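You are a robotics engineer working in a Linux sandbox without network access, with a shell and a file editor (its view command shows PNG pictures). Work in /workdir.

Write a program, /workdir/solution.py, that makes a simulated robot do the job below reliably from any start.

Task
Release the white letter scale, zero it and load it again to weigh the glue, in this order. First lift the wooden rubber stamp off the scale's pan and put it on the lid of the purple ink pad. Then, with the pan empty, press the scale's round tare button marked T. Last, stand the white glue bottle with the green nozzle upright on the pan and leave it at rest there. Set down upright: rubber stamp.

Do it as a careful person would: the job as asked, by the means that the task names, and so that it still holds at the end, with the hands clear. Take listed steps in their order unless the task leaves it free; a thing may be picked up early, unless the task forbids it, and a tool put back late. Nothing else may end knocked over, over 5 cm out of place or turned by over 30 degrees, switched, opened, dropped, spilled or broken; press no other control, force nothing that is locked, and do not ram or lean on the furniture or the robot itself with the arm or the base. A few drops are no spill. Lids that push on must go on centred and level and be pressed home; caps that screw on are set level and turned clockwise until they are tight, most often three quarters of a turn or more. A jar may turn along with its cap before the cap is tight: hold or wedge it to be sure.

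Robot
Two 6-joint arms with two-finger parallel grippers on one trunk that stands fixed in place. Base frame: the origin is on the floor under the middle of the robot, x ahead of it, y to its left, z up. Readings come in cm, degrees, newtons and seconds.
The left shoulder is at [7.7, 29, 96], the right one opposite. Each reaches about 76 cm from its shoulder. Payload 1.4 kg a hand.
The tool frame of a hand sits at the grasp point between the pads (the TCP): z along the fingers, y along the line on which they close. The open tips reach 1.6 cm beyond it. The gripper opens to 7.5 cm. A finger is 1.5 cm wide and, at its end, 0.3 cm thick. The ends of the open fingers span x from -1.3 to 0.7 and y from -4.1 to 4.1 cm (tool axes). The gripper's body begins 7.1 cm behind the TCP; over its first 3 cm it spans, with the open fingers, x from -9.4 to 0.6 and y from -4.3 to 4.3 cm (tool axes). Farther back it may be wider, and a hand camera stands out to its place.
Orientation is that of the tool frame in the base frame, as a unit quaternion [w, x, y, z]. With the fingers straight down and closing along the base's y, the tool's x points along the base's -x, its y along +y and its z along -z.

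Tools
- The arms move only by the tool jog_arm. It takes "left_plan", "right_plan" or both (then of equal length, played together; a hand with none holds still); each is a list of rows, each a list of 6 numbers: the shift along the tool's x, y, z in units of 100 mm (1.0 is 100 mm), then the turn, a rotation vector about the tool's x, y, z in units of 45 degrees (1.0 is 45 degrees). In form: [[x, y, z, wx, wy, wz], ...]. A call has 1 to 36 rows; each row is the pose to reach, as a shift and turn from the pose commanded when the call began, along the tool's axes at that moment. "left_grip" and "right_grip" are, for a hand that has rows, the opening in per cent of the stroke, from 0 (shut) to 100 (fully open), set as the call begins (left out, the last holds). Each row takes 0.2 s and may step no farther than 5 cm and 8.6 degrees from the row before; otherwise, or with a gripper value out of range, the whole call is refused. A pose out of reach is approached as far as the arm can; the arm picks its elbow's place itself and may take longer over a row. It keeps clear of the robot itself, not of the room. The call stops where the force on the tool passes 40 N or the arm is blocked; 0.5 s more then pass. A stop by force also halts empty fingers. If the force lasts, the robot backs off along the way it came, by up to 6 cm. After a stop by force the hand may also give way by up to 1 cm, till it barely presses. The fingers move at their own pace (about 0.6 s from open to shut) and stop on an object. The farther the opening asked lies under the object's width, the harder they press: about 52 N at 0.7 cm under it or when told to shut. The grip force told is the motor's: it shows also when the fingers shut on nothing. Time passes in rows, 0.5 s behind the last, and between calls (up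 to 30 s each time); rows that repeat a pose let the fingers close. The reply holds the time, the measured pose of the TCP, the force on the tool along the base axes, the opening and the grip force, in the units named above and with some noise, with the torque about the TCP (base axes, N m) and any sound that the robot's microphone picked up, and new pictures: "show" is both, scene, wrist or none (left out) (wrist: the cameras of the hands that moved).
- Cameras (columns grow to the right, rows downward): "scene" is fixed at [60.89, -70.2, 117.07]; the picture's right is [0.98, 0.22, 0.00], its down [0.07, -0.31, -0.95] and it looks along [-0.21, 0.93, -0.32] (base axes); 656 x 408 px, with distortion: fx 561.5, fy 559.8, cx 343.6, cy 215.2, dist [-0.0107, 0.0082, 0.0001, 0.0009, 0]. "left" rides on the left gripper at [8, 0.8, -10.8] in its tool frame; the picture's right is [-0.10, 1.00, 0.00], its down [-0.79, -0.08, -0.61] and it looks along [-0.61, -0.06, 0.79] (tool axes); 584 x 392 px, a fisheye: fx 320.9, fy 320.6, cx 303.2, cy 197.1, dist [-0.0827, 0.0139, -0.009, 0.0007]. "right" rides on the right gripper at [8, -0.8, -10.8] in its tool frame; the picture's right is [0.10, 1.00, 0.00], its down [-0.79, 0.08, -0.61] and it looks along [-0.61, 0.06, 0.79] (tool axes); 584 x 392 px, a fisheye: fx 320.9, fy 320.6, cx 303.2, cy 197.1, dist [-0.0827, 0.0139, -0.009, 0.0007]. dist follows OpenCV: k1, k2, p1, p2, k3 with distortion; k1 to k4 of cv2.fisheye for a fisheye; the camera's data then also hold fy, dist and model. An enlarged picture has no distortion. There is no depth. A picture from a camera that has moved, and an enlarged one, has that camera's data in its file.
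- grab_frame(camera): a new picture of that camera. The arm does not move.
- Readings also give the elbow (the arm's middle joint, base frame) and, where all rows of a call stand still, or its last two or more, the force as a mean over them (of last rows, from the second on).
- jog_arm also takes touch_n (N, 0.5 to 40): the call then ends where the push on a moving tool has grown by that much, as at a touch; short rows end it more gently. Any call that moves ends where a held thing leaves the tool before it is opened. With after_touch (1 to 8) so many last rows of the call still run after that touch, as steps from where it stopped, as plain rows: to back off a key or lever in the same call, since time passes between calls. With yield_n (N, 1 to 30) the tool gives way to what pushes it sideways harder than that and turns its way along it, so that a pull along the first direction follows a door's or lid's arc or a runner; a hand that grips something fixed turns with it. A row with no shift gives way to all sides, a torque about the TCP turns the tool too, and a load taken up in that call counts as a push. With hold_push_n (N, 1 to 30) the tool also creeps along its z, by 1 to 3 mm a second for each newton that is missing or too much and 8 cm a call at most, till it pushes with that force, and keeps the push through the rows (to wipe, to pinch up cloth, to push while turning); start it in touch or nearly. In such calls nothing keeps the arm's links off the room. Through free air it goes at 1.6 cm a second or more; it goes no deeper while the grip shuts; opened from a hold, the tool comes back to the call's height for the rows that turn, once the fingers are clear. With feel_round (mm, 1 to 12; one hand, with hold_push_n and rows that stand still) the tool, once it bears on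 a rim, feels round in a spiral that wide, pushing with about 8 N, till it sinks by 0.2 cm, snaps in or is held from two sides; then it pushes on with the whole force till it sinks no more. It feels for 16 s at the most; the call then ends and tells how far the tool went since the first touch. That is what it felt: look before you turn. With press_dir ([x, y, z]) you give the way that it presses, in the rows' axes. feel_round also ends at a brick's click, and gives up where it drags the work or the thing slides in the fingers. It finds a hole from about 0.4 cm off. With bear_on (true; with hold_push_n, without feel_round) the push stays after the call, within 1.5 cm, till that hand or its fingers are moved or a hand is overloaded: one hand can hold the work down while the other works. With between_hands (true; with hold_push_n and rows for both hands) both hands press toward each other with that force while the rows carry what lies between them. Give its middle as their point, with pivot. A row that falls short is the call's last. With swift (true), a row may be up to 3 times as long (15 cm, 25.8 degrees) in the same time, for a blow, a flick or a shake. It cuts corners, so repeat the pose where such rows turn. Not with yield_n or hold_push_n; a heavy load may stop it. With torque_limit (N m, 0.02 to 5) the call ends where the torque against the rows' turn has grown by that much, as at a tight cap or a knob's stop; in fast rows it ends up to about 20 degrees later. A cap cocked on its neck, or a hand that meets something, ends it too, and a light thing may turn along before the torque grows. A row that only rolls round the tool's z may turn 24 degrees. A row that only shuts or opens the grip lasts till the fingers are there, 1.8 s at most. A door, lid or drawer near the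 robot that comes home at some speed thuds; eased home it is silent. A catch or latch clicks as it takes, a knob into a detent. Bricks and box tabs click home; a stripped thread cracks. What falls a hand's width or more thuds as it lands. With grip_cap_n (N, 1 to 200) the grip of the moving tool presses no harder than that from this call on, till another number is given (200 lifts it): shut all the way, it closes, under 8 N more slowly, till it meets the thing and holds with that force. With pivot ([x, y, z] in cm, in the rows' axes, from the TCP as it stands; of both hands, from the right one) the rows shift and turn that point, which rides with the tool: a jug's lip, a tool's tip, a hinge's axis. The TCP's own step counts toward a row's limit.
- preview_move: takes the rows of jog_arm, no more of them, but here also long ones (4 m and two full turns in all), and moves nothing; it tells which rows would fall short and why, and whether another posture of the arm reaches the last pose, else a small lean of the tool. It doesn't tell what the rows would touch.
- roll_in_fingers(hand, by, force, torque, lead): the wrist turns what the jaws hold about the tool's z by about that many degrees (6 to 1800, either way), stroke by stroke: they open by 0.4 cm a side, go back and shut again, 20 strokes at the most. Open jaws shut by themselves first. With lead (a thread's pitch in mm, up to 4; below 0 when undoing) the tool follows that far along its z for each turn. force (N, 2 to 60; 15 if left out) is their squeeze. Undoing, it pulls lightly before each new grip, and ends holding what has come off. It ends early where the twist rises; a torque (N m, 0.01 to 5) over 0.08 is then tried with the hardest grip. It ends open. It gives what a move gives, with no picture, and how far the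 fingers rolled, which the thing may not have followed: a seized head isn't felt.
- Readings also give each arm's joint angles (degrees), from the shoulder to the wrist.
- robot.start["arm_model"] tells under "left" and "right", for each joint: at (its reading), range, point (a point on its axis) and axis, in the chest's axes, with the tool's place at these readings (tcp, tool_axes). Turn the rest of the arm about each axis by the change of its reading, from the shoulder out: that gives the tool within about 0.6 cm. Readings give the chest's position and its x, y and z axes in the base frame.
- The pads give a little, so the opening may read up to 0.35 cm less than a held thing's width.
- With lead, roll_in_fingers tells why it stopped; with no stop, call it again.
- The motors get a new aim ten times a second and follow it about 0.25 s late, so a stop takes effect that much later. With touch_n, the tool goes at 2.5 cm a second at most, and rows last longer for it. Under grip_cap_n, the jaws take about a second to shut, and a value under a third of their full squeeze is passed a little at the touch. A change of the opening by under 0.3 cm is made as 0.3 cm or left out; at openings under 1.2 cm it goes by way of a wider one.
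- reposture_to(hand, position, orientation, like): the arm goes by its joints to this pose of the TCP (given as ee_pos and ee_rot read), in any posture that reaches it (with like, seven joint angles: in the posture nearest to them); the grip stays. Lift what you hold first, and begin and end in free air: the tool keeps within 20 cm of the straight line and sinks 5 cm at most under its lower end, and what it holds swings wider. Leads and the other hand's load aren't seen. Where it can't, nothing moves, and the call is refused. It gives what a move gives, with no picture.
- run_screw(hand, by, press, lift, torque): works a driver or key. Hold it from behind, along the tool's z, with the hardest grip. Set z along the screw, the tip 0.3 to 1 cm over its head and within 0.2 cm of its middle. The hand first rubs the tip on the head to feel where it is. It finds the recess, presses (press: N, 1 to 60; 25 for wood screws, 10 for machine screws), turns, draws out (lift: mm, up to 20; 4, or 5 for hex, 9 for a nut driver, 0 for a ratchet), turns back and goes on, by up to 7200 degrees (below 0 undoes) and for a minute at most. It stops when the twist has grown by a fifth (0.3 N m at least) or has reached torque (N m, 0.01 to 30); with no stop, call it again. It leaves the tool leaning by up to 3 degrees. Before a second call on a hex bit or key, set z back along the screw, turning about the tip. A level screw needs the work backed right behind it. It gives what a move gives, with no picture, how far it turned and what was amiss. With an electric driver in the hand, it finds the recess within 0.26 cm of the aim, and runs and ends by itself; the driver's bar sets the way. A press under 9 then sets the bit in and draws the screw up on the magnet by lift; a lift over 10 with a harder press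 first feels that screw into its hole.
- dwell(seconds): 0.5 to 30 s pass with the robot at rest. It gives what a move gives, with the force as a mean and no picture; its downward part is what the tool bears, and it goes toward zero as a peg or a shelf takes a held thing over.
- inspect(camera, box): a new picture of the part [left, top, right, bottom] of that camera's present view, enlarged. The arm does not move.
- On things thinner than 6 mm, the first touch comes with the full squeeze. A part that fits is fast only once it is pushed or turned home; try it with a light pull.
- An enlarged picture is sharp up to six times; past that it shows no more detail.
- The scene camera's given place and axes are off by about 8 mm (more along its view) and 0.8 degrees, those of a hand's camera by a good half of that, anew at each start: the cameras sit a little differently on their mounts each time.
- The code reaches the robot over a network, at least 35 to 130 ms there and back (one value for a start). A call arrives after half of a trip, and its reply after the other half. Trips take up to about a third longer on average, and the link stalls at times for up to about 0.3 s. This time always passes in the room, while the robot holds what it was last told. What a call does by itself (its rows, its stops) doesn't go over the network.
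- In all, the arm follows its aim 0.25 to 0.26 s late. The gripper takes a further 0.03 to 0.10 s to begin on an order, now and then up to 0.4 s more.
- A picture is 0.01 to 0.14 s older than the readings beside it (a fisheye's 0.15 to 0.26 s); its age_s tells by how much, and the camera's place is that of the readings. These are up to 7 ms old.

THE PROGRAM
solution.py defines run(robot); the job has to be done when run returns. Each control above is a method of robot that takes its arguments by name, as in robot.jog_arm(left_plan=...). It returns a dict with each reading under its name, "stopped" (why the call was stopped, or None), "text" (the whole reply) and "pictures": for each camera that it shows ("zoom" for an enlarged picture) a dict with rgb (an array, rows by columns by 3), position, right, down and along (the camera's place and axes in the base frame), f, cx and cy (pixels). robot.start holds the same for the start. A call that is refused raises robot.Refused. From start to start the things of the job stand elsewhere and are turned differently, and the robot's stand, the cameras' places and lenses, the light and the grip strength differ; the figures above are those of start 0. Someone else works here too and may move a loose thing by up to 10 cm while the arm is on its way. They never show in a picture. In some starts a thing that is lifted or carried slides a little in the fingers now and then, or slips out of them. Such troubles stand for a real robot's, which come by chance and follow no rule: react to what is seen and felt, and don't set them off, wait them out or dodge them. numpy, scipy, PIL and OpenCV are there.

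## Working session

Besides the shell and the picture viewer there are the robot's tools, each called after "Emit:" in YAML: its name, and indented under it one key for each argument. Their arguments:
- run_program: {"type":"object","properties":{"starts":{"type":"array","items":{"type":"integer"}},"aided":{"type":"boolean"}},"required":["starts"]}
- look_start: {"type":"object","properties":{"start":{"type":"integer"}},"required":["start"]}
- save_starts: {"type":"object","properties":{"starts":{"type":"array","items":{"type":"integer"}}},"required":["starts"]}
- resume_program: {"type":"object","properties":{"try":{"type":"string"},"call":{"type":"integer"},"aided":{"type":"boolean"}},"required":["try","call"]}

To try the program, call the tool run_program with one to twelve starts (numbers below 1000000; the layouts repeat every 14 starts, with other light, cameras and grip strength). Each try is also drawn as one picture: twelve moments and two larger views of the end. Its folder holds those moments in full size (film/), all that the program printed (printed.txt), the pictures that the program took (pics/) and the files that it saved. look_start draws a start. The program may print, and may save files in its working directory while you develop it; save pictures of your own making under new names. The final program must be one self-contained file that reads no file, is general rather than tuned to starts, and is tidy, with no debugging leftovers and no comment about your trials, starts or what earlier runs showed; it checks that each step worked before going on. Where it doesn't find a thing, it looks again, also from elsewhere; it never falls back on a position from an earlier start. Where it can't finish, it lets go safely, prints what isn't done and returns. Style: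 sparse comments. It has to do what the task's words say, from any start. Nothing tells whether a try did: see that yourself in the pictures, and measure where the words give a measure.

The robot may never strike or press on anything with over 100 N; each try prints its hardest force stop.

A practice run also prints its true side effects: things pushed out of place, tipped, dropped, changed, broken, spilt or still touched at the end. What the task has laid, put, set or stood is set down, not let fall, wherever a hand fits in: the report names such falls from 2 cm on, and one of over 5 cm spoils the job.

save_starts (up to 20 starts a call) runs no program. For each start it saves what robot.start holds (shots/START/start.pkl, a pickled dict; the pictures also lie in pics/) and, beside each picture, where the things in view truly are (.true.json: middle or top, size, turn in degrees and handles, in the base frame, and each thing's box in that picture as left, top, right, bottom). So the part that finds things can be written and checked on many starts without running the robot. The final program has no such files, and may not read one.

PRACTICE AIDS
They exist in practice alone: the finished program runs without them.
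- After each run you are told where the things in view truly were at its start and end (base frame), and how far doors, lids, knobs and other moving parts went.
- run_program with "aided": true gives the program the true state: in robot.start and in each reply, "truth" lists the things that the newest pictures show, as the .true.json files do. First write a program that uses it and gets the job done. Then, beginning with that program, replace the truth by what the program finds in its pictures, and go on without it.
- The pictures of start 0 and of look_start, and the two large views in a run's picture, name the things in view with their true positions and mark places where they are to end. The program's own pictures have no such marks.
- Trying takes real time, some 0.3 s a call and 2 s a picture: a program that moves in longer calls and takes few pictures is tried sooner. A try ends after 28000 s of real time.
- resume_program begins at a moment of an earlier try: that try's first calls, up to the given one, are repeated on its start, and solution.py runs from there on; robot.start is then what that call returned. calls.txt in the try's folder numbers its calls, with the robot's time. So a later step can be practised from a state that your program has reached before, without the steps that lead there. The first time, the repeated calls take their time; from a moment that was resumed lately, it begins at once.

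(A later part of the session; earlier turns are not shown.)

```bash
cd /workdir/dev/parts; cat 10_geom.py 20_view.py 22_fit.py
```

```text
"""Clear the letter scale, tare it and weigh the glue. Lengths in cm, angles in radians."""
import copy
import functools

import cv2
import numpy as np
from scipy.spatial.transform import Rotation

UP = np.array([0.0, 0.0, 1.0])
DEG = np.pi / 180


class Trouble(Exception):
    pass


def unit(v):
    return np.asarray(v, float) / np.linalg.norm(v)


def rotm(v):
    return cv2.Rodrigues(np.asarray(v, float))[0]


def rotv(R):
    return cv2.Rodrigues(R)[0].ravel()


def proper(M):
    return Rotation.from_matrix(M).as_matrix()


def turn(a):
    return rotm(a * UP)


def wrap(a, period=2 * np.pi):
    return (a + period / 2) % period - period / 2


def heading(v):
    return np.arctan2(v[1], v[0])


def level(a):
    return np.array([np.cos(a), np.sin(a), 0.0])


def flat(v):
    return np.hypot(v[0], v[1])


def tool(azimuth, tilt):
    """Fingers leaning by tilt from straight down toward azimuth, closing along a level line."""
    z = np.sin(tilt) * level(azimuth) - np.cos(tilt) * UP
    y = level(azimuth + np.pi / 2)
    return np.column_stack([np.cross(y, z), y, z])


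def backed(pose, distance):
    return pose[0] - distance * pose[1][:, 2], pose[1]


def raised(pose, height):
    return pose[0] + height * UP, pose[1]


def between(a, b, t):
    return a[0] + t * (b[0] - a[0]), rotm(t * rotv(b[1] @ a[1].T)) @ a[1]


def ring(a, b, r, z, at=(0, 0), n=6):
    """Points round a level a-by-b rectangle with corner radius r."""
    out = []
    for k, (sx, sy) in enumerate([(1, 1), (-1, 1), (-1, -1), (1, -1)]):
        t = (k + np.linspace(0, 1, n)) * np.pi / 2
        out.append(np.c_[at[0] + sx * (a / 2 - r) + r * np.cos(t),
                         at[1] + sy * (b / 2 - r) + r * np.sin(t), np.full(n, z)])
    return np.unique(np.vstack(out).round(5), axis=0)


def solid(*rings, at=(0, 0)):
    return np.vstack([ring(*r, at=at) for r in rings])


def lathe(*profile, at=(0, 0)):
    return solid(*[(d, d, d / 2, z) for d, z in profile], at=at)


def grid(*axes):
    return np.stack(np.meshgrid(*axes, indexing='ij'), -1).reshape(-1, len(axes))


# Shapes, each from the middle of its foot. A part is (convex points, map that is high inside, samples).
PAN_Z, LID_Z, CAP_Z = 1.8, 1.6, 15.2
PAN = np.array([0, 1.8, PAN_Z])
BUTTON = np.array([5.5, -8.6, 2.1])
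DISPLAY = np.array([0, -8.55, PAN_Z])
WOOD = np.array([0, 0, 1.6])
STAMP_BOX = solid((5.2, 2.4, 0, 0), (5.2, 2.4, 0, 2.8))
RUBBER = solid((4.9, 2.1, 0, 0), (4.9, 2.1, 0, .4))
SHAPES = {
    'scale': [(solid((16.5, 21.5, 1.75, 1.8), (16.85, 21.85, 1.93, 1.73), (17, 22, 2, 1.55),
                     (17, 22, 2, 1.4), (16.6, 21.6, 1.8, 1.2)), 'light', 160),
              (ring(6, 2.4, 0, PAN_Z, DISPLAY), 'dim', 28),
              (lathe((1.75, 1.8), (1.75, 2.05), at=BUTTON), 'dim', 16)],
    'stamp': [(solid((5.0, 2.2, .1, .4), (5.2, 2.4, .2, .55), (5.2, 2.4, .2, 2.6), (5.13, 2.33, .17, 2.73),
                     (4.9, 2.1, .1, 2.8)), 'wood', 70)],
    'pad': [(solid((11, 7.2, .1, 0), (11, 7.2, .1, LID_Z)), 'purple', 60),
            (ring(8.1, 4.0, 0, LID_Z), 'light', 48)],
    'bottle': [(lathe((1.75, 16.4), (1.78, 17.3), (1.45, 18.0), (.58, 19.45), (.3, 19.6)), 'green', 40),
               (solid((7.0, 3.1, 1.5, 0), (7.7, 3.7, 1.8, .6), (7.7, 3.7, 1.8, 11.7), (7.4, 3.6, 1.8, 12.4),
                      (6.4, 3.3, 1.65, 13.1), (4.6, 3, 1.5, 13.7), (2.7, 2.6, 1.3, 14.15)), 'pale', 70)],
}


class Thing:
    def __init__(self, name, p, R):
        self.name, self.p, self.R = name, np.array(p, float), R

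    def at(self, local):
        return local @ self.R.T + self.p

    def local(self, X):
        return (X - self.p) @ self.R

    @property
    def yaw(self):
        return heading(self.R[:, 0])

    @property
    def upright(self):
        return self.R[2, 2] > .95

    def copy(self):
        return Thing(self.name, self.p, self.R)

    def points(self):
        return self.at(np.vstack([part[0] for part in SHAPES[self.name]]))

    def bulk(self):
        return self.at(STAMP_BOX if self.name == 'stamp' else SHAPES['bottle'][1][0])


def camera_pose(picture):
    return (np.array(picture['position'], float),
            proper(np.column_stack([picture['right'], picture['down'], picture['along']])))


def ramp(x, lo, hi):
    return np.clip((x - lo) / (hi - lo), 0, 1)


class View:
    """A picture and its camera, whose stated pose is off by error: a turn about pivot, then a shift."""
    arm = None

    def __init__(self, picture, c, R, pivot, error, cov):
        self.picture, self.rgb = picture, np.asarray(picture['rgb'])
        self.stated, self.pivot, self.cov = (c, R), pivot, cov
        self.white = np.percentile(self.rgb.reshape(-1, 3), 95, axis=0)
        self.maps = {}
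        self.correct(error)

    def placed(self, error):
        W = rotm(error[:3])
        return self.pivot + error[3:] + W @ (self.stated[0] - self.pivot), W @ self.stated[1]

    def correct(self, error):
        self.error = error
        self.c, self.R = self.placed(error)

    def hand(self):
        return self.pivot + self.error[3:], rotm(self.error[:3]) @ self.tool_axes

    def pixels(self, X, pose=None):
        c, R = pose or (self.c, self.R)
        pic, (x, y, z) = self.picture, np.moveaxis((X - c) @ R, -1, 0)
        d = pic.get('dist')
        if pic.get('model') == 'fisheye':
            r = np.hypot(x, y) + 1e-9
            t = np.arctan2(r, z)
            s = np.minimum(t, 1.2) ** 2
            k = t * (1 + s * (d[0] + s * (d[1] + s * (d[2] + s * d[3])))) / r
            u, v = x * k, y * k
        else:
            z = np.maximum(z, 1e-2)
            u, v = x / z, y / z
            if d is not None:
                s = np.minimum(u * u + v * v, 2)
                k = 1 + s * (d[0] + s * (d[1] + s * d[4]))
                u, v = (u * k + 2 * d[2] * u * v + d[3] * (s + 2 * u * u),
                        v * k + d[2] * (s + 2 * v * v) + 2 * d[3] * u * v)
        return np.stack([u * pic['f'] + pic['cx'], v * pic.get('fy', pic['f']) + pic['cy']], -1)

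    def rays(self, uv):
        pic, uv = self.picture, np.atleast_2d(uv)
        u, v = (uv[:, 0] - pic['cx']) / pic['f'], (uv[:, 1] - pic['cy']) / pic.get('fy', pic['f'])
        z = np.ones(len(u))
        if pic.get('model') == 'fisheye':
            d, r = pic['dist'], np.hypot(u, v) + 1e-9
            t = r
            for _ in range(10):
                s = np.minimum(t, 1.2) ** 2
                t = r / (1 + s * (d[0] + s * (d[1] + s * (d[2] + s * d[3]))))
            z = r / np.tan(t)
        D = np.c_[u, v, z] @ self.R.T
        return D / np.linalg.norm(D, axis=1)[:, None]

    def on_level(self, uv, z):
        D = self.rays(uv)
        return self.c + D * ((z - self.c[2]) / np.minimum(D[:, 2], -1e-3))[:, None]

    def sample(self, image, uv, outside=0.0):
        shape = uv.shape[:-1]
        uv = np.clip(uv, -9, 9000).astype(np.float32).reshape(-1, 2)
        n = len(uv)
        uv = np.resize(uv, (n // 1024 + 1, 1024, 2))
        out = cv2.remap(image, uv, None, cv2.INTER_LINEAR, borderValue=(outside,) * 3)
        return out.reshape(-1, *image.shape[2:])[:n].reshape(shape + image.shape[2:])

    def outline(self, P, n):
        """n points on the silhouette of the convex set P, their pixels and outward normals."""
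        D = P - self.c
        U = D / np.linalg.norm(D, axis=1)[:, None]
        axis = unit(U.mean(0))
        if (U @ axis).min() < .2:
            axis = -UP
        e1 = unit(np.cross(axis, [.3, .9, .1]))
        plane = np.c_[D @ e1, D @ np.cross(axis, e1)] / np.maximum(D @ axis, 1e-2)[:, None]
        a = cv2.convexHull((plane * 1000).astype(np.float32), returnPoints=False).ravel()
        b = np.roll(a, -1)
        length = np.linalg.norm(U[a] - U[b], axis=1) + 1e-12
        ends = np.r_[0, np.cumsum(length)]
        t = (np.arange(n) + .5) / n * ends[-1]
        i = np.searchsorted(ends, t) - 1
        edge = P[b[i]] - P[a[i]]
        X = P[a[i]] + edge * ((t - ends[i]) / length[i])[:, None]
        uv = self.pixels(X)
        d = self.pixels(X + .01 * edge) - uv
        return X, uv, np.c_[d[:, 1], -d[:, 0]] / (np.linalg.norm(d, axis=1)[:, None] + 1e-12)

    def cover(self, solids, grow=0):
        mask = np.zeros(self.rgb.shape[:2], np.uint8)
        for P in solids:
            if ((P - self.c) @ self.R[:, 2]).max() > 0:
                cv2.fillPoly(mask, [np.clip(self.outline(P, 100)[1], -3000, 3000).round().astype(np.int32)], 1)
        return cv2.dilate(mask, np.ones((2 * grow + 1,) * 2, np.uint8)) > 0


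def scene_view(picture, error, cov):
    c, R = camera_pose(picture)
    return View(picture, c, R, c, error, cov)


def gripper_solids(width):
    """Convex pieces of the hand in tool axes: two fingers, body, motor, camera."""
    def box(x, y, z):
        return grid(np.array(x, float), np.array(y, float), np.array(z, float))

    def finger(s):
        y = s * width / 2
        return np.vstack([box([-.4, .5], [y, y + s * .3], [1.6]), box([-1.3, .7], [y, y + s * .5], [.3]),
                          box([-8.6, 1.0], [y, y + s * 2.4], [-6.2]), box([-8.6, .8], [y, y + s * 2.0], [-7.1])])

    return [finger(1), finger(-1), box([-9.4, .6], [-4.5, 4.5], [-6.8, -10.1]),
            box([-7.5, -1.3], [-3.1, 3.1], [-10.1, -26]), box([7.3, 10.7], [-1.9, 1.9], [-10.4, -13.8])]


def colour_map(view, name):
    if name not in view.maps:
        rgb = view.rgb.astype(np.float32) / view.white.astype(np.float32)
        r, g, b = np.moveaxis(cv2.GaussianBlur(rgb, (3, 3), .6), -1, 0)
        mean = (r + g + b) / 3
        if name in ('light', 'pale'):
            m = np.minimum(rgb.min(-1), 1.2)
        elif name == 'dim':
            m = 1 - colour_map(view, 'light')
        elif name == 'purple':
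            m = ramp((b - g) / (b + g + .08), .005, .05) * ramp((r - g) / (r + g + .08), -.16, -.06)
        elif name == 'green':
            m = ramp((g - r) / (g + r + .08), .02, .14)
        elif name == 'red':
            m = ramp((r - g) / (r + g + .08), .17, .27)
        else:
            m = (ramp((g - b) / (g + b + .05) + .11 * np.minimum(mean, .9), .125, .185) * ramp(mean, .1, .17)
                 * ramp((r - g) / (r + g + .05), -.04, .02) * (1 - colour_map(view, 'red')))
        view.maps[name] = m.astype(np.float32)
    return view.maps[name]


def hidden(view):
    """Where the picture shows the camera's own hand or lies outside the lens's circle."""
    if 'hidden' not in view.maps:
        mask = np.zeros(view.rgb.shape[:2], bool)
        if view.arm:
            p, R = view.hand()
            mask = view.cover([p + P @ R.T for P in gripper_solids(view.width)[:3]], 5 if view.arm.calibrated else 12)
            black = (view.rgb.max(-1) < 6).astype(np.uint8)
            rows, cols = np.indices(mask.shape)
            rim = np.hypot(cols - view.picture['cx'], rows - view.picture['cy']) > .8 * view.picture['f']
            if view.picture.get('model') == 'fisheye':
                mask |= rim & (cv2.dilate(black, np.ones((11, 11), np.uint8)) > 0)
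        view.maps['hidden'] = mask
    return view.maps['hidden']


def blocked(view, thing, others):
    """1 where thing's outline can't be trusted: behind the hand or against another thing."""
    def hides(other):
        if thing.name in ('scale', 'pad'):
            return other.name in ('stamp', 'bottle')
        return other.name in ('stamp', 'bottle') and flat(other.p - view.c) < flat(thing.p - view.c)

    solids = [o.points() for o in others if o.name != thing.name and hides(o)]
    return (hidden(view) | view.cover(solids, 3)).astype(np.float32)


STEP = {'light': .15, 'dim': .08, 'pale': .15, 'wood': .3, 'purple': .3, 'green': .3}


def find_edges(view, name, uv, normals, reach):
    """Offset along each normal to the best step down of the colour map, and whether there is one."""
    t = np.arange(-reach - 2, reach + 2.01, .5)
    profile = view.sample(colour_map(view, name), uv[:, None] + t[:, None] * normals[:, None], np.nan)
    drop = np.nan_to_num(profile[:, :-6] - profile[:, 6:])
    a, b, c, t = drop[:, :-2], drop[:, 1:-1], drop[:, 2:], t[4:-4]
    worth = np.where((b >= a) & (b >= c), np.minimum(b, 2.5 * STEP[name]) + .1 * b, 0)
    k = np.argmax(worth * (1 - .5 * (t / (reach + 1)) ** 2), 1)
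    a, b, c, worth = (m[np.arange(len(k)), k] for m in (a, b, c, worth))
    return t[k] + .25 * np.clip((a - c) / (a - 2 * b + c - 1e-9), -1, 1), worth > STEP[name]


FIXED = np.zeros(6)
ON_TOP = np.array([0, 0, 20 * DEG, 3, 3, .03])
HELD = np.array([3 * DEG, 3 * DEG, 5 * DEG, .2, .2, 1])


def fit(view, things, others=(), reaches=(12, 8, 5, 3, 3), prior=None):
    """Fit the camera and things [(thing, spread of turn and shift)] to the picture's edges, in place.

    Each thing gets seen (visible share of its outline), agree (share of that on an edge) and parts
    (share of each part's whole outline on an edge).
    """
    mean, cov = prior or (view.error, view.cov)
    starts = [thing.copy() for thing, _ in things]
    info = np.zeros((6 + 6 * len(things),) * 2)
    info[:6, :6] = np.linalg.inv(cov)
    info[6:, 6:] = np.diag(1 / np.maximum(np.concatenate([s for _, s in things]), 1e-4) ** 2)
    x = np.r_[view.error - mean, np.zeros(6 * len(things))]
    free = np.flatnonzero(np.r_[np.ones(6), np.concatenate([s for _, s in things])])
    info = info[np.ix_(free, free)]
    everything = [t for t, _ in things] + [o for o in others if all(o.name != t.name for t, _ in things)]

    def moved(x, i):
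        d = x[6 + 6 * i:12 + 6 * i]
        return Thing(starts[i].name, starts[i].p + d[3:], rotm(d[:3]) @ starts[i].R)

    def misfit(x):
        camera = view.placed(mean + x[:6])
        return np.concatenate([((view.pixels(moved(x, i).at(P), camera) - uv) * normals).sum(1)
                               for i, (P, uv, normals, _, _) in enumerate(marks)])

    for reach in reaches:
        marks = []
        for thing, _ in things:
            mask, rows, visible = blocked(view, thing, everything), [], []
            for P, name, n in SHAPES[thing.name]:
                X, uv, normals = view.outline(thing.at(P), n)
                shown = view.sample(mask, uv + 3 * normals, 1.0) + view.sample(mask, uv - 3 * normals, 1.0) == 0
                offset, ok = find_edges(view, name, uv, normals, reach)
                visible.append((shown & ok).sum() if name == 'pale' else shown.sum())
                rows.append(np.c_[thing.local(X), uv + offset[:, None] * normals, normals][shown & ok])
            ends, rows = np.cumsum([len(r) for r in rows]), np.vstack(rows)
            marks.append((rows[:, :3], rows[:, 3:5], rows[:, 5:], np.array(visible), ends))
        for _ in range(3):
            r = misfit(x)
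            J = np.column_stack([(misfit(x + 1e-4 * np.eye(len(x))[k]) - r) / 1e-4 for k in free])
            w = 1 / (1 + (r / max(1.2, reach / 3)) ** 2) ** 2 / max(1.5, reach) ** 2
            total = J.T @ (w[:, None] * J) + info
            x[free] -= np.linalg.solve(total, J.T @ (w * r) + info @ x[free])
        view.correct(mean + x[:6])
        for i, (thing, _) in enumerate(things):
            thing.p, thing.R = moved(x, i).p, moved(x, i).R
    view.cov = np.linalg.inv(total)[:6, :6]
    misses = np.split(np.abs(misfit(x)), np.cumsum([len(m[0]) for m in marks]))
    for (thing, _), miss, (P, _, _, visible, ends) in zip(things, misses, marks):
        hits = miss < np.clip(.13 * view.picture['f'] / np.linalg.norm(thing.at(P) - view.c, axis=1), 1.3, 3)
        counts = np.array([n for _, _, n in SHAPES[thing.name]])
        thing.agree, thing.seen = hits.sum() / max(visible.sum(), 1), visible.sum() / counts.sum()
        thing.parts = np.array([h.sum() for h in np.split(hits, ends[:-1])]) / counts
    view.surprise = np.sqrt(x[:6] @ info[:6, :6] @ x[:6])


def take_white(view, scale, others=()):
    """Take the scale's top as the picture's white."""
    uv = view.pixels(scale.at(grid(np.arange(-7, 7.1, 1), np.arange(-6, 9.1, 1), [PAN_Z])))
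    uv = uv[view.sample(blocked(view, scale, others), uv, 1.0) == 0]
    if len(uv) < 20:
        return False
    colours = view.sample(view.rgb, uv).astype(float)
    order = np.argsort(colours.sum(1))
    view.white = np.maximum(np.median(colours[order[len(order) // 3:]], axis=0), 20)
    view.maps = {k: m for k, m in view.maps.items() if k == 'hidden'}
    return True
```

```bash
cd /workdir/dev/parts; cat 24_find.py
```

```text
ZONE = (np.arange(26, 86, .6), np.arange(-45, 48, .6))
TOPS = np.arange(68, 90, 1.0)
# Boxes to keep off: half length and width, bottom, top, margin.
BULK = {'scale': [([8.5, 11], 0, PAN_Z, .5)], 'pad': [([5.5, 3.8], 0, LID_Z, .5)], 'stamp': [([2.6, 1.2], 0, 2.8, .7)],
        'bottle': [([3.85, 2.2], 0, 14, 1.2), ([1.4, 1.4], 14, 19.6, 1.2)]}


def peaks(rows, count, apart):
    """The best of rows (score, x, y, ...), no two nearer than apart."""
    out = []
    for row in sorted(rows, key=lambda r: -r[0]):
        if len(out) < count and all(np.hypot(row[1] - o[1], row[2] - o[2]) > apart for o in out):
            out.append(row)
    return out


def guess_scales(view, tops):
    """Bright rectangles of the scale's shape in a view from above, the likeliest first."""
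    z, cell, n = np.median(tops), .5, 240
    middle = np.array([ZONE[0].mean(), ZONE[1].mean(), z])
    steps = (np.arange(n) - (n - 1) / 2) * cell
    uv = view.pixels(middle + np.dstack(np.meshgrid(steps, steps, [0])).reshape(n, n, 3))
    top = np.log(view.sample(colour_map(view, 'light'), uv) + .04)
    top[view.sample(hidden(view).astype(np.float32), uv, 1.0) > 0] = np.nan
    rows = []
    for yaw in np.arange(0, 180, 3.0):
        M = cv2.getRotationMatrix2D(((n - 1) / 2,) * 2, yaw, 1)
        image = cv2.warpAffine(top, M, (n, n), borderValue=np.nan)
        sides = []
        for axis, kernel in ((1, (1, 36)), (0, (26, 1))):
            rise = np.roll(image, -1, axis) - np.roll(image, 1, axis)
            sides.append([cv2.blur(np.nan_to_num(ramp(s * rise, .15, .9), nan=.25), kernel) for s in (1, -1)])
        for height in tops:
            k = (view.c[2] - z) / max(view.c[2] - height, 1)
            if not .6 < k < 1.6:
                continue
            a, b = round(8.5 * k / cell), round(11 * k / cell)
            score = (np.roll(sides[0][0], a, 1) + np.roll(sides[0][1], -a, 1)
                     + np.roll(sides[1][0], b, 0) + np.roll(sides[1][1], -b, 0))
            i, j = np.unravel_index(np.argmax(score), score.shape)
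            p = middle + turn(yaw * DEG) @ [steps[j], steps[i], 0]
            rows.append((score[i, j], *p[:2], yaw * DEG, view.c + (p - view.c) / k))
    return [Thing('scale', p - PAN_Z * UP, turn(yaw + flip))
            for score, _, _, yaw, p in peaks(rows, 4, 1.5) if score > 1.5 for flip in (0, np.pi)]


def guess_errors(view, scale, others):
    """Camera errors, drawn from what is likely, that put the scale's rim on edges."""
    draws = np.random.default_rng(0).standard_normal((4000, 6)) * 1.3
    errors = view.error + draws @ np.linalg.cholesky(view.cov + 1e-9 * np.eye(6)).T
    rim = scale.local(view.outline(scale.at(SHAPES['scale'][0][0]), 50)[0])
    X = scale.at(np.array([rim * [.88, .9, 1], rim * [1.12, 1.1, 1]])) - view.pivot
    turns = Rotation.from_rotvec(errors[:, :3]).as_matrix()
    uv = view.pixels((X[:, None] - errors[:, None, 3:]) @ turns + view.pivot, view.stated)
    light = np.log(view.sample(colour_map(view, 'light'), uv) + .04)
    unseen = view.sample(blocked(view, scale, others), uv, 1.0).max(0) > 0
    score = np.where(unseen, .5, ramp(light[0] - light[1], .15, .9)).mean(1) - .002 * (draws ** 2).sum(1)
    return errors[np.argsort(-score)[:3]]


def guess(view, name, spots, others):
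    """Poses in which name's outline best parts its colours from the surroundings, the likeliest first."""
    keys = {'stamp': [('wood', [[0, 0, 1.5]], .5)],
            'pad': [('purple', lathe((6.2, LID_Z), (8.4, LID_Z))[::2], .2)],
            'bottle': [('green', [[0, 0, 17.0], [0, 0, 18.0]], .45), ('light', [[0, 0, 15], [0, 0, 13]], .22)]}
    for colour, offsets, least in keys[name]:
        values = view.sample(colour_map(view, colour), view.pixels(spots[:, None] + np.array(offsets)))
        spots = spots[values.mean(1) > least]
    mask = blocked(view, Thing(name, view.c, np.eye(3)), others)
    tiles, rows = (spots[:, :2] // 8) @ [1, 100], []
    for tile in np.unique(tiles):
        group = spots[tiles == tile]
        centre = group.mean(0)
        for yaw in np.arange(0, 180, 20 if name == 'bottle' else 10) * DEG:
            thing = Thing(name, centre, turn(yaw))
            score = 0
            for P, colour, n in SHAPES[name]:
                X, _, normals = view.outline(thing.at(P), n // 2)
                uv = view.pixels(X + (group - centre)[:, None])
                d = np.maximum(1.5, .4 * view.picture['f'] / np.linalg.norm(X - view.c, axis=1))[:, None] * normals
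                drop = view.sample(colour_map(view, colour), uv - d) - view.sample(colour_map(view, colour), uv + d)
                drop = np.clip(drop / (2.5 * STEP[colour]), -.3, 1)
                score = score + np.where(view.sample(mask, uv, 1.0) > 0, .2, drop).mean(1)
            k = np.argmax(score)
            rows.append((score[k] / len(SHAPES[name]), *group[k], thing.R))
    return [Thing(name, row[1:4], row[4]) for row in peaks(rows, 3, 2) if row[0] > .25]


def rubber_turn(view, stamp):
    """The turn about the stamp's length that brings its red rubber to where the picture shows it."""
    red, scores = colour_map(view, 'red'), []
    turns = [rotm([k * np.pi / 2, 0, 0]) for k in range(4)]
    for T in turns:
        trial = Thing('stamp', stamp.at(WOOD - T @ WOOD), stamp.R @ T)
        region = view.cover([trial.at(RUBBER)], 1) & ~hidden(view)
        if trial.local(view.c)[2] > .4:
            region &= ~view.cover([trial.points()])
        scores.append((red[region] - .25).sum() * (np.linalg.norm(trial.p - view.c) / view.picture['f']) ** 2)
    note('rubber', np.array(scores))  #D
    return turns[np.argmax([max(scores[0], 0) + .08, *scores[1:]])]


def filling(view, thing):
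    """Share of the thing's first part that has its colour, where it is in sight."""
    P, colour, _ = SHAPES[thing.name][0]
    inside = view.cover([thing.at(P)]) & ~hidden(view)
    return colour_map(view, colour)[inside].mean() if inside.any() else 0.0


class World:
    """What is known of the four things, in a frame tied to the scale."""
    ENOUGH = {'scale': (.68, .2, .4), 'stamp': (.62, .5, .6), 'pad': (.62, .3, .3), 'bottle': (.62, .2, .6)}

    def __init__(self):
        self.things, self.white, self.table = {}, {}, None

    def __getitem__(self, name):
        return self.things[name]

    def support(self, spots, but=None):
        z = np.full(len(spots), self.table)
        for name, half, height in (('pad', [5.5, 3.6], LID_Z), ('scale', [8.5, 11], PAN_Z)):
            if name in self.things and name != but:
                z[(np.abs(self[name].local(spots)[:, :2]) < half).all(1)] = self.table + height
        return z

    def spots(self, view, name):
        """Places where name could stand; none for the stamp where the scale or the pad would hide its foot."""
        spots = grid(*ZONE, [0.0])
        spots[:, 2] = self.support(spots, but=name)
        if name == 'stamp':
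            sight = view.c - spots
            for rise in (.8, 1.5):
                over = spots + sight * (rise / np.maximum(sight[:, 2:], 1))
                keep = self.support(over) < over[:, 2]
                spots, sight = spots[keep], sight[keep]
        return spots

    def fits(self, view, thing):
        agree, seen, filled = self.ENOUGH[thing.name]
        return thing.agree > agree and thing.seen > seen and filling(view, thing) > filled

    def attempt(self, view, things, **options):
        """Fit copies of view and things; returns the view, then the things."""
        view, things = copy.copy(view), [(thing.copy(), spread) for thing, spread in things]
        fit(view, things, self.things.values(), **options)
        return (view, *[thing for thing, _ in things])

    def find_scale(self, view):
        """Search the whole picture for the scale; returns the fitted view and scale, or None."""
        known = self.things.get('scale')
        found = []
        for scale in guess_scales(view, [self.table + PAN_Z] if known else TOPS):
            trial = copy.copy(view)
            if (not known or scale.R[:, 0] @ known.R[:, 0] > 0) and take_white(trial, scale):
                spread = ON_TOP if known else ON_TOP + [0, 0, 0, 0, 0, 5]
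                for reaches in ((16, 12, 8, 5, 3, 2), (8, 5, 3, 3, 2)):
                    result = self.attempt(trial, [(scale, spread)], reaches=reaches)
                    if self.fits(*result) and result[1].seen > .5 and (known or result[1].parts[1:].max() > .6):
                        found.append(result)
        return max(found, key=lambda r: r[1].agree * r[1].seen, default=None)

    def register(self, view, camera):
        """The view with its camera placed by the scale; view.placed_well tells whether that worked."""
        view.white, view.placed_well = self.white.get(camera, view.white), False
        known, found = self.things.get('scale'), []
        if known:
            take_white(view, known, self.things.values())
            for error in [view.error, *guess_errors(view, known, self.things.values())]:
                trial = copy.copy(view)
                trial.correct(error)
                found.append(self.attempt(trial, [(known, FIXED)], prior=(view.error, view.cov)))
            in_sight = found[0][1].seen > .4
            found = [r for r in found if self.fits(*r) and r[0].surprise < 5]
        if not known or in_sight and not any(scale.agree > .82 for _, scale in found):
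            found.append(self.find_scale(view))
        best = max(filter(None, found), default=None,
                   key=lambda r: r[1].agree ** 2 * r[1].seen ** .5 - .004 * r[0].surprise ** 2)
        if not best:
            view.white, view.maps = self.white.get(camera, view.white), {}
            return view
        if not known or flat(best[1].p - known.p) > 1e-3:
            self.things['scale'] = best[1]
            self.table = self.table if known else best[1].p[2]
            best[1].p[2] = self.table
            best = self.attempt(best[0], [(best[1], FIXED)], reaches=(3, 2), prior=(view.error, view.cov))
        view = best[0]
        take_white(view, self['scale'], self.things.values())
        self.white[camera], view.placed_well = view.white, True
        return view

    def find(self, view, name, anywhere=True):
        """Follow name from where it was, else search for it; returns the view fitted along with it, or None."""
        known, results = self.things.get(name), []
        if known:
            results.append(self.attempt(view, [(known, ON_TOP)]))
        if anywhere and not any(self.fits(*r) and r[1].agree > .8 for r in results):
            results += [self.attempt(view, [(thing, ON_TOP)], reaches=(8, 5, 3, 3))
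                        for thing in guess(view, name, self.spots(view, name), self.things.values())]

        def merit(thing):
            return thing.agree - .005 * (flat(thing.p - known.p) if known else 0)

        results = [r for r in results if self.fits(*r) and merit(r[1]) > .6 and r[0].surprise < 4]
        if not results:
            return None
        view, thing = max(results, key=lambda r: merit(r[1]) * r[1].seen ** .5)
        if name == 'stamp' and view.arm:
            T = rubber_turn(view, thing)
            if T[2, 2] < 1:
                turned = Thing(name, thing.at(WOOD - T @ WOOD), thing.R @ T)
                turned.p[2] += thing.bulk()[:, 2].min() - turned.bulk()[:, 2].min()
                view, thing = self.attempt(view, [(turned, ON_TOP)])
        self.things[name] = thing
        return view

    def follow(self, view, thing):
        """A held thing fitted anew, also where it has slid down; None if the view doesn't show it."""
        if thing.name == 'bottle':  # between the fingers the nozzle is in deep shade
            view.maps['green'] = np.maximum(colour_map(view, 'green'), ramp(colour_map(view, 'dim'), .7, .9))
        results = []
        for slide in np.arange(0, 3.1, .6):
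            start = Thing(thing.name, thing.p - slide * UP, thing.R)
            result = self.attempt(view, [(start, HELD)], reaches=(9, 6, 4, 3))
            if self.fits(*result):
                results.append(result[1])
                if result[1].agree > .85:
                    break
        return max(results, key=lambda t: t.agree, default=None)

    def gap(self, points, but=()):
        """How much room points have to spare from the table and the things."""
        room = points[:, 2].min() - self.table - .5
        for name, thing in self.things.items():
            for half, lo, hi, margin in BULK[name] * (name not in but):
                local = thing.local(points)
                d = np.c_[np.abs(local[:, :2]) - half, np.abs(local[:, 2] - (lo + hi) / 2) - (hi - lo) / 2]
                room = min(room, (np.linalg.norm(np.maximum(d, 0), axis=1) + np.minimum(d.max(1), 0)).min() - margin)
        return room
```

```bash
cd /workdir/dev/parts; cat 30_arm.py 35_plan.py
```

```text
class Kinematics:
    USED = [0, 1, 3, 4, 5, 6]

    def __init__(self, start, hand):
        model = start['arm_model'][hand]
        axes, origin = np.array(start['chest axes']).T, np.array(start['chest position'])
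        self.q0 = np.radians(model['at'])[self.USED]
        self.limits = np.radians(model['range'])[self.USED]
        self.points = np.array(model['point'])[self.USED] @ axes.T + origin
        self.axes = np.array([unit(axes @ model['axis'][i]) for i in self.USED])
        self.p0 = axes @ model['tcp'] + origin
        self.R0 = proper(axes @ np.array(model['tool_axes']).T)

    def forward(self, q):
        """Tool place, tool axes and the Jacobian (turn, then shift)."""
        R, t, points, axes = np.eye(3), np.zeros(3), [], []
        for point, axis, a in zip(self.points, self.axes, q - self.q0):
            points.append(R @ point + t)
            axes.append(R @ axis)
            R = R @ rotm(axis * a)
            t = points[-1] - R @ point
        p, axes = R @ self.p0 + t, np.array(axes)
        return p, R @ self.R0, np.vstack([axes.T, np.cross(axes, p - np.array(points)).T])

    def inverse(self, p, R, q=None):
        q = self.q0 if q is None else q
        weight = np.array([20, 20, 20, 1, 1, 1])
        for _ in range(30):
            p1, R1, J = self.forward(q)
            e, J = weight * np.r_[rotv(R @ R1.T), p - p1], weight[:, None] * J
            if np.linalg.norm(e) < .05:
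                return q
            d = J.T @ np.linalg.solve(J @ J.T + np.eye(6), e)
            q = np.clip(q + d * min(1, .5 / np.abs(d).max()), *self.limits.T)
        return None

    def margin(self, q):
        """Angle left to the nearest joint limit or to a stretched elbow."""
        if q is None:
            return -1.0
        return min((q - self.limits[:, 0]).min(), (self.limits[:, 1] - q).min(), q[2] - 22 * DEG)


APEX = np.array([.65, 0, 1.7])


def find_apex(view, wedge):
    """Pixel and contrast of the dark fingertip that is expected as wedge (apex, a point on each edge)."""
    light = colour_map(view, 'light')
    light = np.minimum(light / max(np.percentile(light, 90), .1), .7)
    uv = view.pixels(wedge)
    size = int(.55 * view.picture['f'] / np.linalg.norm(wedge[0] - view.c))
    v, u = np.indices((2 * size + 1,) * 2) - size
    angle = np.abs(wrap(np.arctan2(v, u) - heading(unit(uv[1] - uv[0]) + unit(uv[2] - uv[0]))))
    r = np.hypot(u, v) / size
    inside, outside = (angle < 20 * DEG) & (r < 1), (angle > 40 * DEG) & (r > .2) & (r < .7)
    score = cv2.filter2D(light, -1, outside / outside.sum() - inside / inside.sum())
    v, u = np.indices(score.shape)
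    score[np.hypot(u - uv[0, 0], v - uv[0, 1]) > 2.2 * size] = 0
    i, j = np.unravel_index(np.argmax(score), score.shape)
    return j, i, score[i, j]


class Arm:
    """Moves in true poses: a Kalman filter on joint offsets and a shift corrects the readings."""

    def __init__(self, robot, hand):
        self.robot, self.hand, self.kin = robot, hand, Kinematics(robot.start, hand)
        self.state = np.zeros(9)
        self.cov = np.diag(np.r_[np.array([1, 1.2, 1.5, 2.5, 2.5, 3]) * DEG, 1.8, 1.8, 1.5] ** 2)
        self.q = self.kin.q0
        self.read(robot.start)
        self.aim = self.read_p, self.read_R
        c, R = camera_pose(robot.start['pictures'][hand])
        self.mount_p, self.mount_R = self.read_R.T @ (c - self.read_p), self.read_R.T @ R
        self.mount_shift = np.zeros(3)
        self.calibrated = self.surveyed = self.parked = False
        self.held = None

    def read(self, reply):
        self.reply = reply
        w, x, y, z = reply[self.hand + '_ee_rot']
        self.read_p = np.array(reply[self.hand + '_ee_pos'], float)
        self.read_R = Rotation.from_quat([x, y, z, w]).as_matrix()
        self.width = reply[self.hand + '_grip_width']
        self.force = np.array(reply[self.hand + '_ft_force'], float)
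        self.squeeze = reply[self.hand + '_finger_force']
        q = np.radians(reply[self.hand + '_joint angles'])[Kinematics.USED]
        self.loosen(np.abs(q - self.q).max())
        self.q = q
        return reply

    def loosen(self, amount):
        self.cov = self.cov + np.diag(np.r_[np.array([.2, .2, .3, .8, .8, .8]) * DEG, .2, .2, .2] ** 2) * amount

    def model(self, q):
        return np.hstack([self.kin.forward(q)[2], np.eye(6)[:, 3:]])

    def pose(self):
        e = self.model(self.q) @ self.state
        return self.read_p + e[3:], rotm(e[:3]) @ self.read_R

    def reading_for(self, p, R):
        """The reading at which the hand truly has this pose, and the joint angles there."""
        q, found = self.q, None
        for _ in range(2):
            e = self.model(q) @ self.state
            goal = p - e[3:], rotm(-e[:3]) @ R
            found = self.kin.inverse(*goal, q)
            q = q if found is None else found
        return goal, found

    def margin(self, p, R):
        return self.kin.margin(self.reading_for(p, R)[1])

    def view(self, picture):
        c, R = camera_pose(picture)
        axes = R @ self.mount_R.T
        H = self.model(self.q)
        view = View(picture, c + axes @ self.mount_shift, R, c - axes @ self.mount_p,
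                    H @ self.state, H @ self.cov @ H.T)
        view.arm, view.tool_axes, view.width = self, axes, self.width
        return view

    def look(self):
        self.loosen(.1)
        return self.view(self.robot.grab_frame(camera=self.hand)['pictures'][self.hand])

    def zoom(self, view, X, half):
        """An enlarged picture round the point X, which view shows."""
        size = np.array(view.rgb.shape[1::-1])
        corner = np.clip(view.pixels(X) - half, 0, size - 2 * half).astype(int)
        box = [*corner.tolist(), *(corner + 2 * half).tolist()]
        return self.view(self.robot.inspect(camera=self.hand, box=box)['pictures']['zoom'])

    def calibrate(self, view):
        """Find how the camera sits on its mount from the two fingertips."""
        p, R = view.hand()
        view = self.zoom(view, p + R @ APEX, int(13 * self.width + 35))
        p, R = view.hand()
        tips = APEX + np.outer([-1, 1], [0, self.width / 2 + .15, 0])
        found = [find_apex(view, p + (tip + [[0, 0, 0], [-.8, 0, -.8], [0, np.sign(tip[1]) * .3, -1.1]]) @ R.T)
                 for tip in tips]
        across = [np.eye(3) - np.outer(d, d) for d in view.rays(np.array(found)[:, :2]) @ R]
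        c = np.linalg.solve(sum(across), sum(A @ tip for A, tip in zip(across, tips)))
        miss, shift = np.linalg.norm(across[0] @ (c - tips[0])), c - self.mount_p
        note('tips', self.hand, shift, miss, np.array(found)[:, 2])  #D
        if min(f[2] for f in found) > .3 and miss < .06 and np.linalg.norm(shift) < 2.4:
            self.state[6:] -= R @ shift
            self.mount_shift, self.calibrated = shift, True

    def learn(self, view):
        H = self.model(self.q)
        before = H @ self.cov @ H.T
        gain = self.cov @ H.T @ np.linalg.inv(before)
        self.state = self.state + gain @ (view.error - H @ self.state)
        self.cov = self.cov - gain @ (before - view.cov) @ gain.T

    def command(self, aims, step=3.0, hold=0, **options):
        """Run through aims (in readings) in even rows; returns why it stopped, if it did."""
        poses, (p, R) = [], self.aim
        self.parked = False
        for p1, R1 in aims:
            w = rotv(R1 @ R.T)
            n = int(max(1, np.ceil(np.linalg.norm(p1 - p) / step),
                        np.ceil(np.linalg.norm(w) / (min(7, 3 * step) * DEG))))
            poses += [(p + (p1 - p) * k / n, rotm(w * k / n) @ R) for k in range(1, n + 1)]
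            p, R = p1, R1
        poses += poses[-1:] * hold
        for k in range(0, len(poses), 36):
            p, R = self.aim
            rows = [np.r_[R.T @ (p1 - p) / 10, rotv(R.T @ R1) / (45 * DEG)].tolist() for p1, R1 in poses[k:k + 36]]
            stopped = self.read(self.robot.jog_arm(**{self.hand + '_plan': rows}, **options))['stopped']
            self.aim = poses[k:k + 36][-1]
            if stopped:
                note('STOP', self.hand, stopped, self.force)  #D
                self.aim = self.read_p, self.read_R
                return stopped
        return None

    def move(self, *poses, **options):
        return self.command([self.reading_for(*pose)[0] for pose in poses], **options)

    def nudge(self, p, R, gain=1.0, **options):
        """Shift the aim by what is missing to this pose, which carries the friction's lag along."""
        p1, R1 = self.reading_for(p, R)[0]
        shift, w = gain * (p1 - self.read_p), gain * rotv(R1 @ self.read_R.T)
        return self.command([(self.aim[0] + shift, rotm(w) @ self.aim[1])], **options)

    def settle(self, p, R, within=.15, tries=4, **options):
        for _ in range(tries):
            p1, R1 = self.pose()
            if np.linalg.norm(p - p1) < within and np.linalg.norm(rotv(R @ R1.T)) < 1.2 * DEG:
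                break
            if self.nudge(p, R, gain=.8, step=1.0, **options):
                return False
        return np.linalg.norm(p - self.pose()[0]) < within + .25

    def lag(self):
        """How far the aim lies above the hand."""
        return self.aim[0][2] - self.read_p[2]

    def sink(self, depth, pose=None, **options):
        """Lower the aim by depth while steering toward the vertical through pose; returns how far the hand sank."""
        p, R = self.pose()
        goal = between((p, R), pose, .5) if pose else (p, R)
        self.nudge(np.r_[goal[0][:2], p[2] - depth], goal[1], step=.5, **options)
        return p[2] - self.pose()[0][2]

    def grip(self, width, hold=3, **options):
        options[self.hand + '_grip'] = float(np.clip(width / 7.5 * 100, 0, 100))
        return self.command([self.aim], hold=hold, **options)



@functools.lru_cache(None)
def hand_points(width):
    out = []
    for P in gripper_solids(width):
        out += [(P[:, None] * (1 - t) + P * t).reshape(-1, 3) for t in (0, .17, .33, .5)]
    out = np.vstack(out)
    return out[np.unique((out / 1.2).round(), axis=0, return_index=True)[1]]


def radial(arm, p):
    return heading(p - arm.kin.points[0])


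def in_hand(thing, pose):
    return Thing(thing.name, (thing.p - pose[0]) @ pose[1], pose[1].T @ thing.R)


def in_room(held, pose):
    return Thing(held.name, pose[0] + pose[1] @ held.p, pose[1] @ held.R)


def room(world, pose, width, held=None, but=()):
    points = pose[0] + hand_points(round(width * 2) / 2) @ pose[1].T
    if not held:
        return world.gap(points, but)
    return min(world.gap(points, (*but, held.name)), world.gap(in_room(held, pose).bulk(), (*but, held.name)))


def setting(held, R, spot):
    """The hand's pose, turned by R, that rests the held thing on spot."""
    P = held.bulk() @ R.T
    return spot - np.r_[(P.min(0) + P.max(0))[:2] / 2, P[:, 2].min()], R


class Grasp:
    """A way to take the stamp or the bottle, which follows the thing when it is seen anew."""

    def __init__(self, arm, thing, azimuth, tilt, width, cost):
        self.arm, self.thing, self.azimuth, self.tilt, self.width, self.cost = arm, thing.copy(), azimuth, tilt, width, cost

    def pose(self, thing):
        if thing.name == 'bottle':
            return thing.at(CAP_Z * UP), tool(self.azimuth, self.tilt)
        R = tool(self.azimuth + wrap(thing.yaw - self.thing.yaw, np.pi), self.tilt)
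        return thing.at(WOOD) + .1 * UP - R @ [-.2, 0, .8], R


def grasps(arm, thing):
    out = radial(arm, thing.p)
    if thing.name == 'bottle':
        for off in (0, -15, 15, -30, 30):
            for tilt in (72, 80, 88, 62):
                yield Grasp(arm, thing, out + off * DEG, tilt * DEG, 2.85, abs(off) / 60 + abs(tilt - 74) / 30)
        return
    for quarter in range(4):
        for skew in (0, -10, 10):
            azimuth = thing.yaw + (90 * quarter + skew) * DEG
            if abs(wrap(azimuth - out)) < 65 * DEG:
                for tilt in (38, 30, 22, 45, 50, 55):
                    cost = abs(skew) / 20 + abs(tilt - 38) / 60 + .15 * (quarter % 2)
                    yield Grasp(arm, thing, azimuth, tilt * DEG, (2.4, 5.2)[quarter % 2], cost)


def ease(arm, world, pose, width, held=None, but=()):
    """From 0 to 2 where the hand has reach and room for this pose and for backing off from it, else below 0."""
    spare = min(room(world, pose, width, None, but), 1)
    if held:
        spare = min(spare, world.gap(in_room(held, pose).bulk() + UP, but))
    if spare < -.3:
        return -9
    margin = arm.margin(*pose)
    if margin > 0:
        margin = min(margin, arm.margin(*backed(pose, 6)) + 4 * DEG)
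    return min(margin / (14 * DEG), 1.2) + min(spare, .3) * 2 if margin > 0 else -9


def best_setting(arm, world, held, R, spot):
    """Ease and hand axes (R turned about the vertical) of the easiest way to set the held thing on spot."""
    options = []
    for angle in wrap(radial(arm, spot) + np.pi / 2 - heading(R[:, 1])) + np.array([0, -15, 15, -30, 30]) * DEG:
        pose = setting(held, turn(angle) @ R, spot)
        options.append((ease(arm, world, pose, 7.5, held, [held.name]) - .2 * abs(angle), pose[1]))
    return max(options, key=lambda o: o[0])


def best_grasp(arms, world, name, spot):
    thing, options = world[name], []
    for arm in arms:
        for grasp in grasps(arm, thing):
            options.append((ease(arm, world, grasp.pose(thing), 7.5, but=[name]) - grasp.cost, grasp))
    best = -2, None
    for score, grasp in sorted(options, key=lambda o: -o[0]):
        if score <= best[0]:
            break
        pose = grasp.pose(thing)
        score = min(score, best_setting(grasp.arm, world, in_hand(thing, pose), pose[1], spot)[0] - grasp.cost)
        best = max(best, (score, grasp), key=lambda o: o[0])
    note('plan', name, best[0], *([best[1].arm.hand, best[1].width, wrap(best[1].azimuth - radial(best[1].arm, thing.p)) / DEG, best[1].tilt / DEG] if best[1] else []))  #D
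    return best[1]


def route(arm, world, goal):
    """Poses that lead to goal with room to spare, as straight as can be."""
    start = arm.pose()
    middle = between(start, goal, .5)
    if arm.held:
        shifts = [d * level(heading(goal[0] - start[0]) + np.pi / 2) for d in (3, -3, 6, -6, 10, -10, 14, -14)]
    else:
        shifts = [up * UP - back * level(radial(arm, middle[0])) for back, up in ((0, 5), (6, 5), (12, 8), (18, 12))]
    routes = [[goal]]
    for shift in shifts:
        routes += [[(middle[0] + shift, middle[1]), goal],
                   [(start[0] + shift, start[1]), (goal[0] + shift, goal[1]), goal]]
    enough = min(.7, *[room(world, pose, arm.width, arm.held) - .1 for pose in (start, goal)])
    rated = []
    for poses in routes:
        samples = [between(a, b, t) for a, b in zip([start] + poses, poses) for t in np.arange(.1, 1, .1)]
        spare = min(room(world, pose, arm.width, arm.held) for pose in samples)
        spare -= 2 * any(arm.margin(*pose) < 0 for pose in poses[:-1])
        if spare >= enough:
            return poses
        rated.append((spare, poses))
    note('tight route', max(r[0] for r in rated))  #D
    return max(rated, key=lambda r: r[0])[1]
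```

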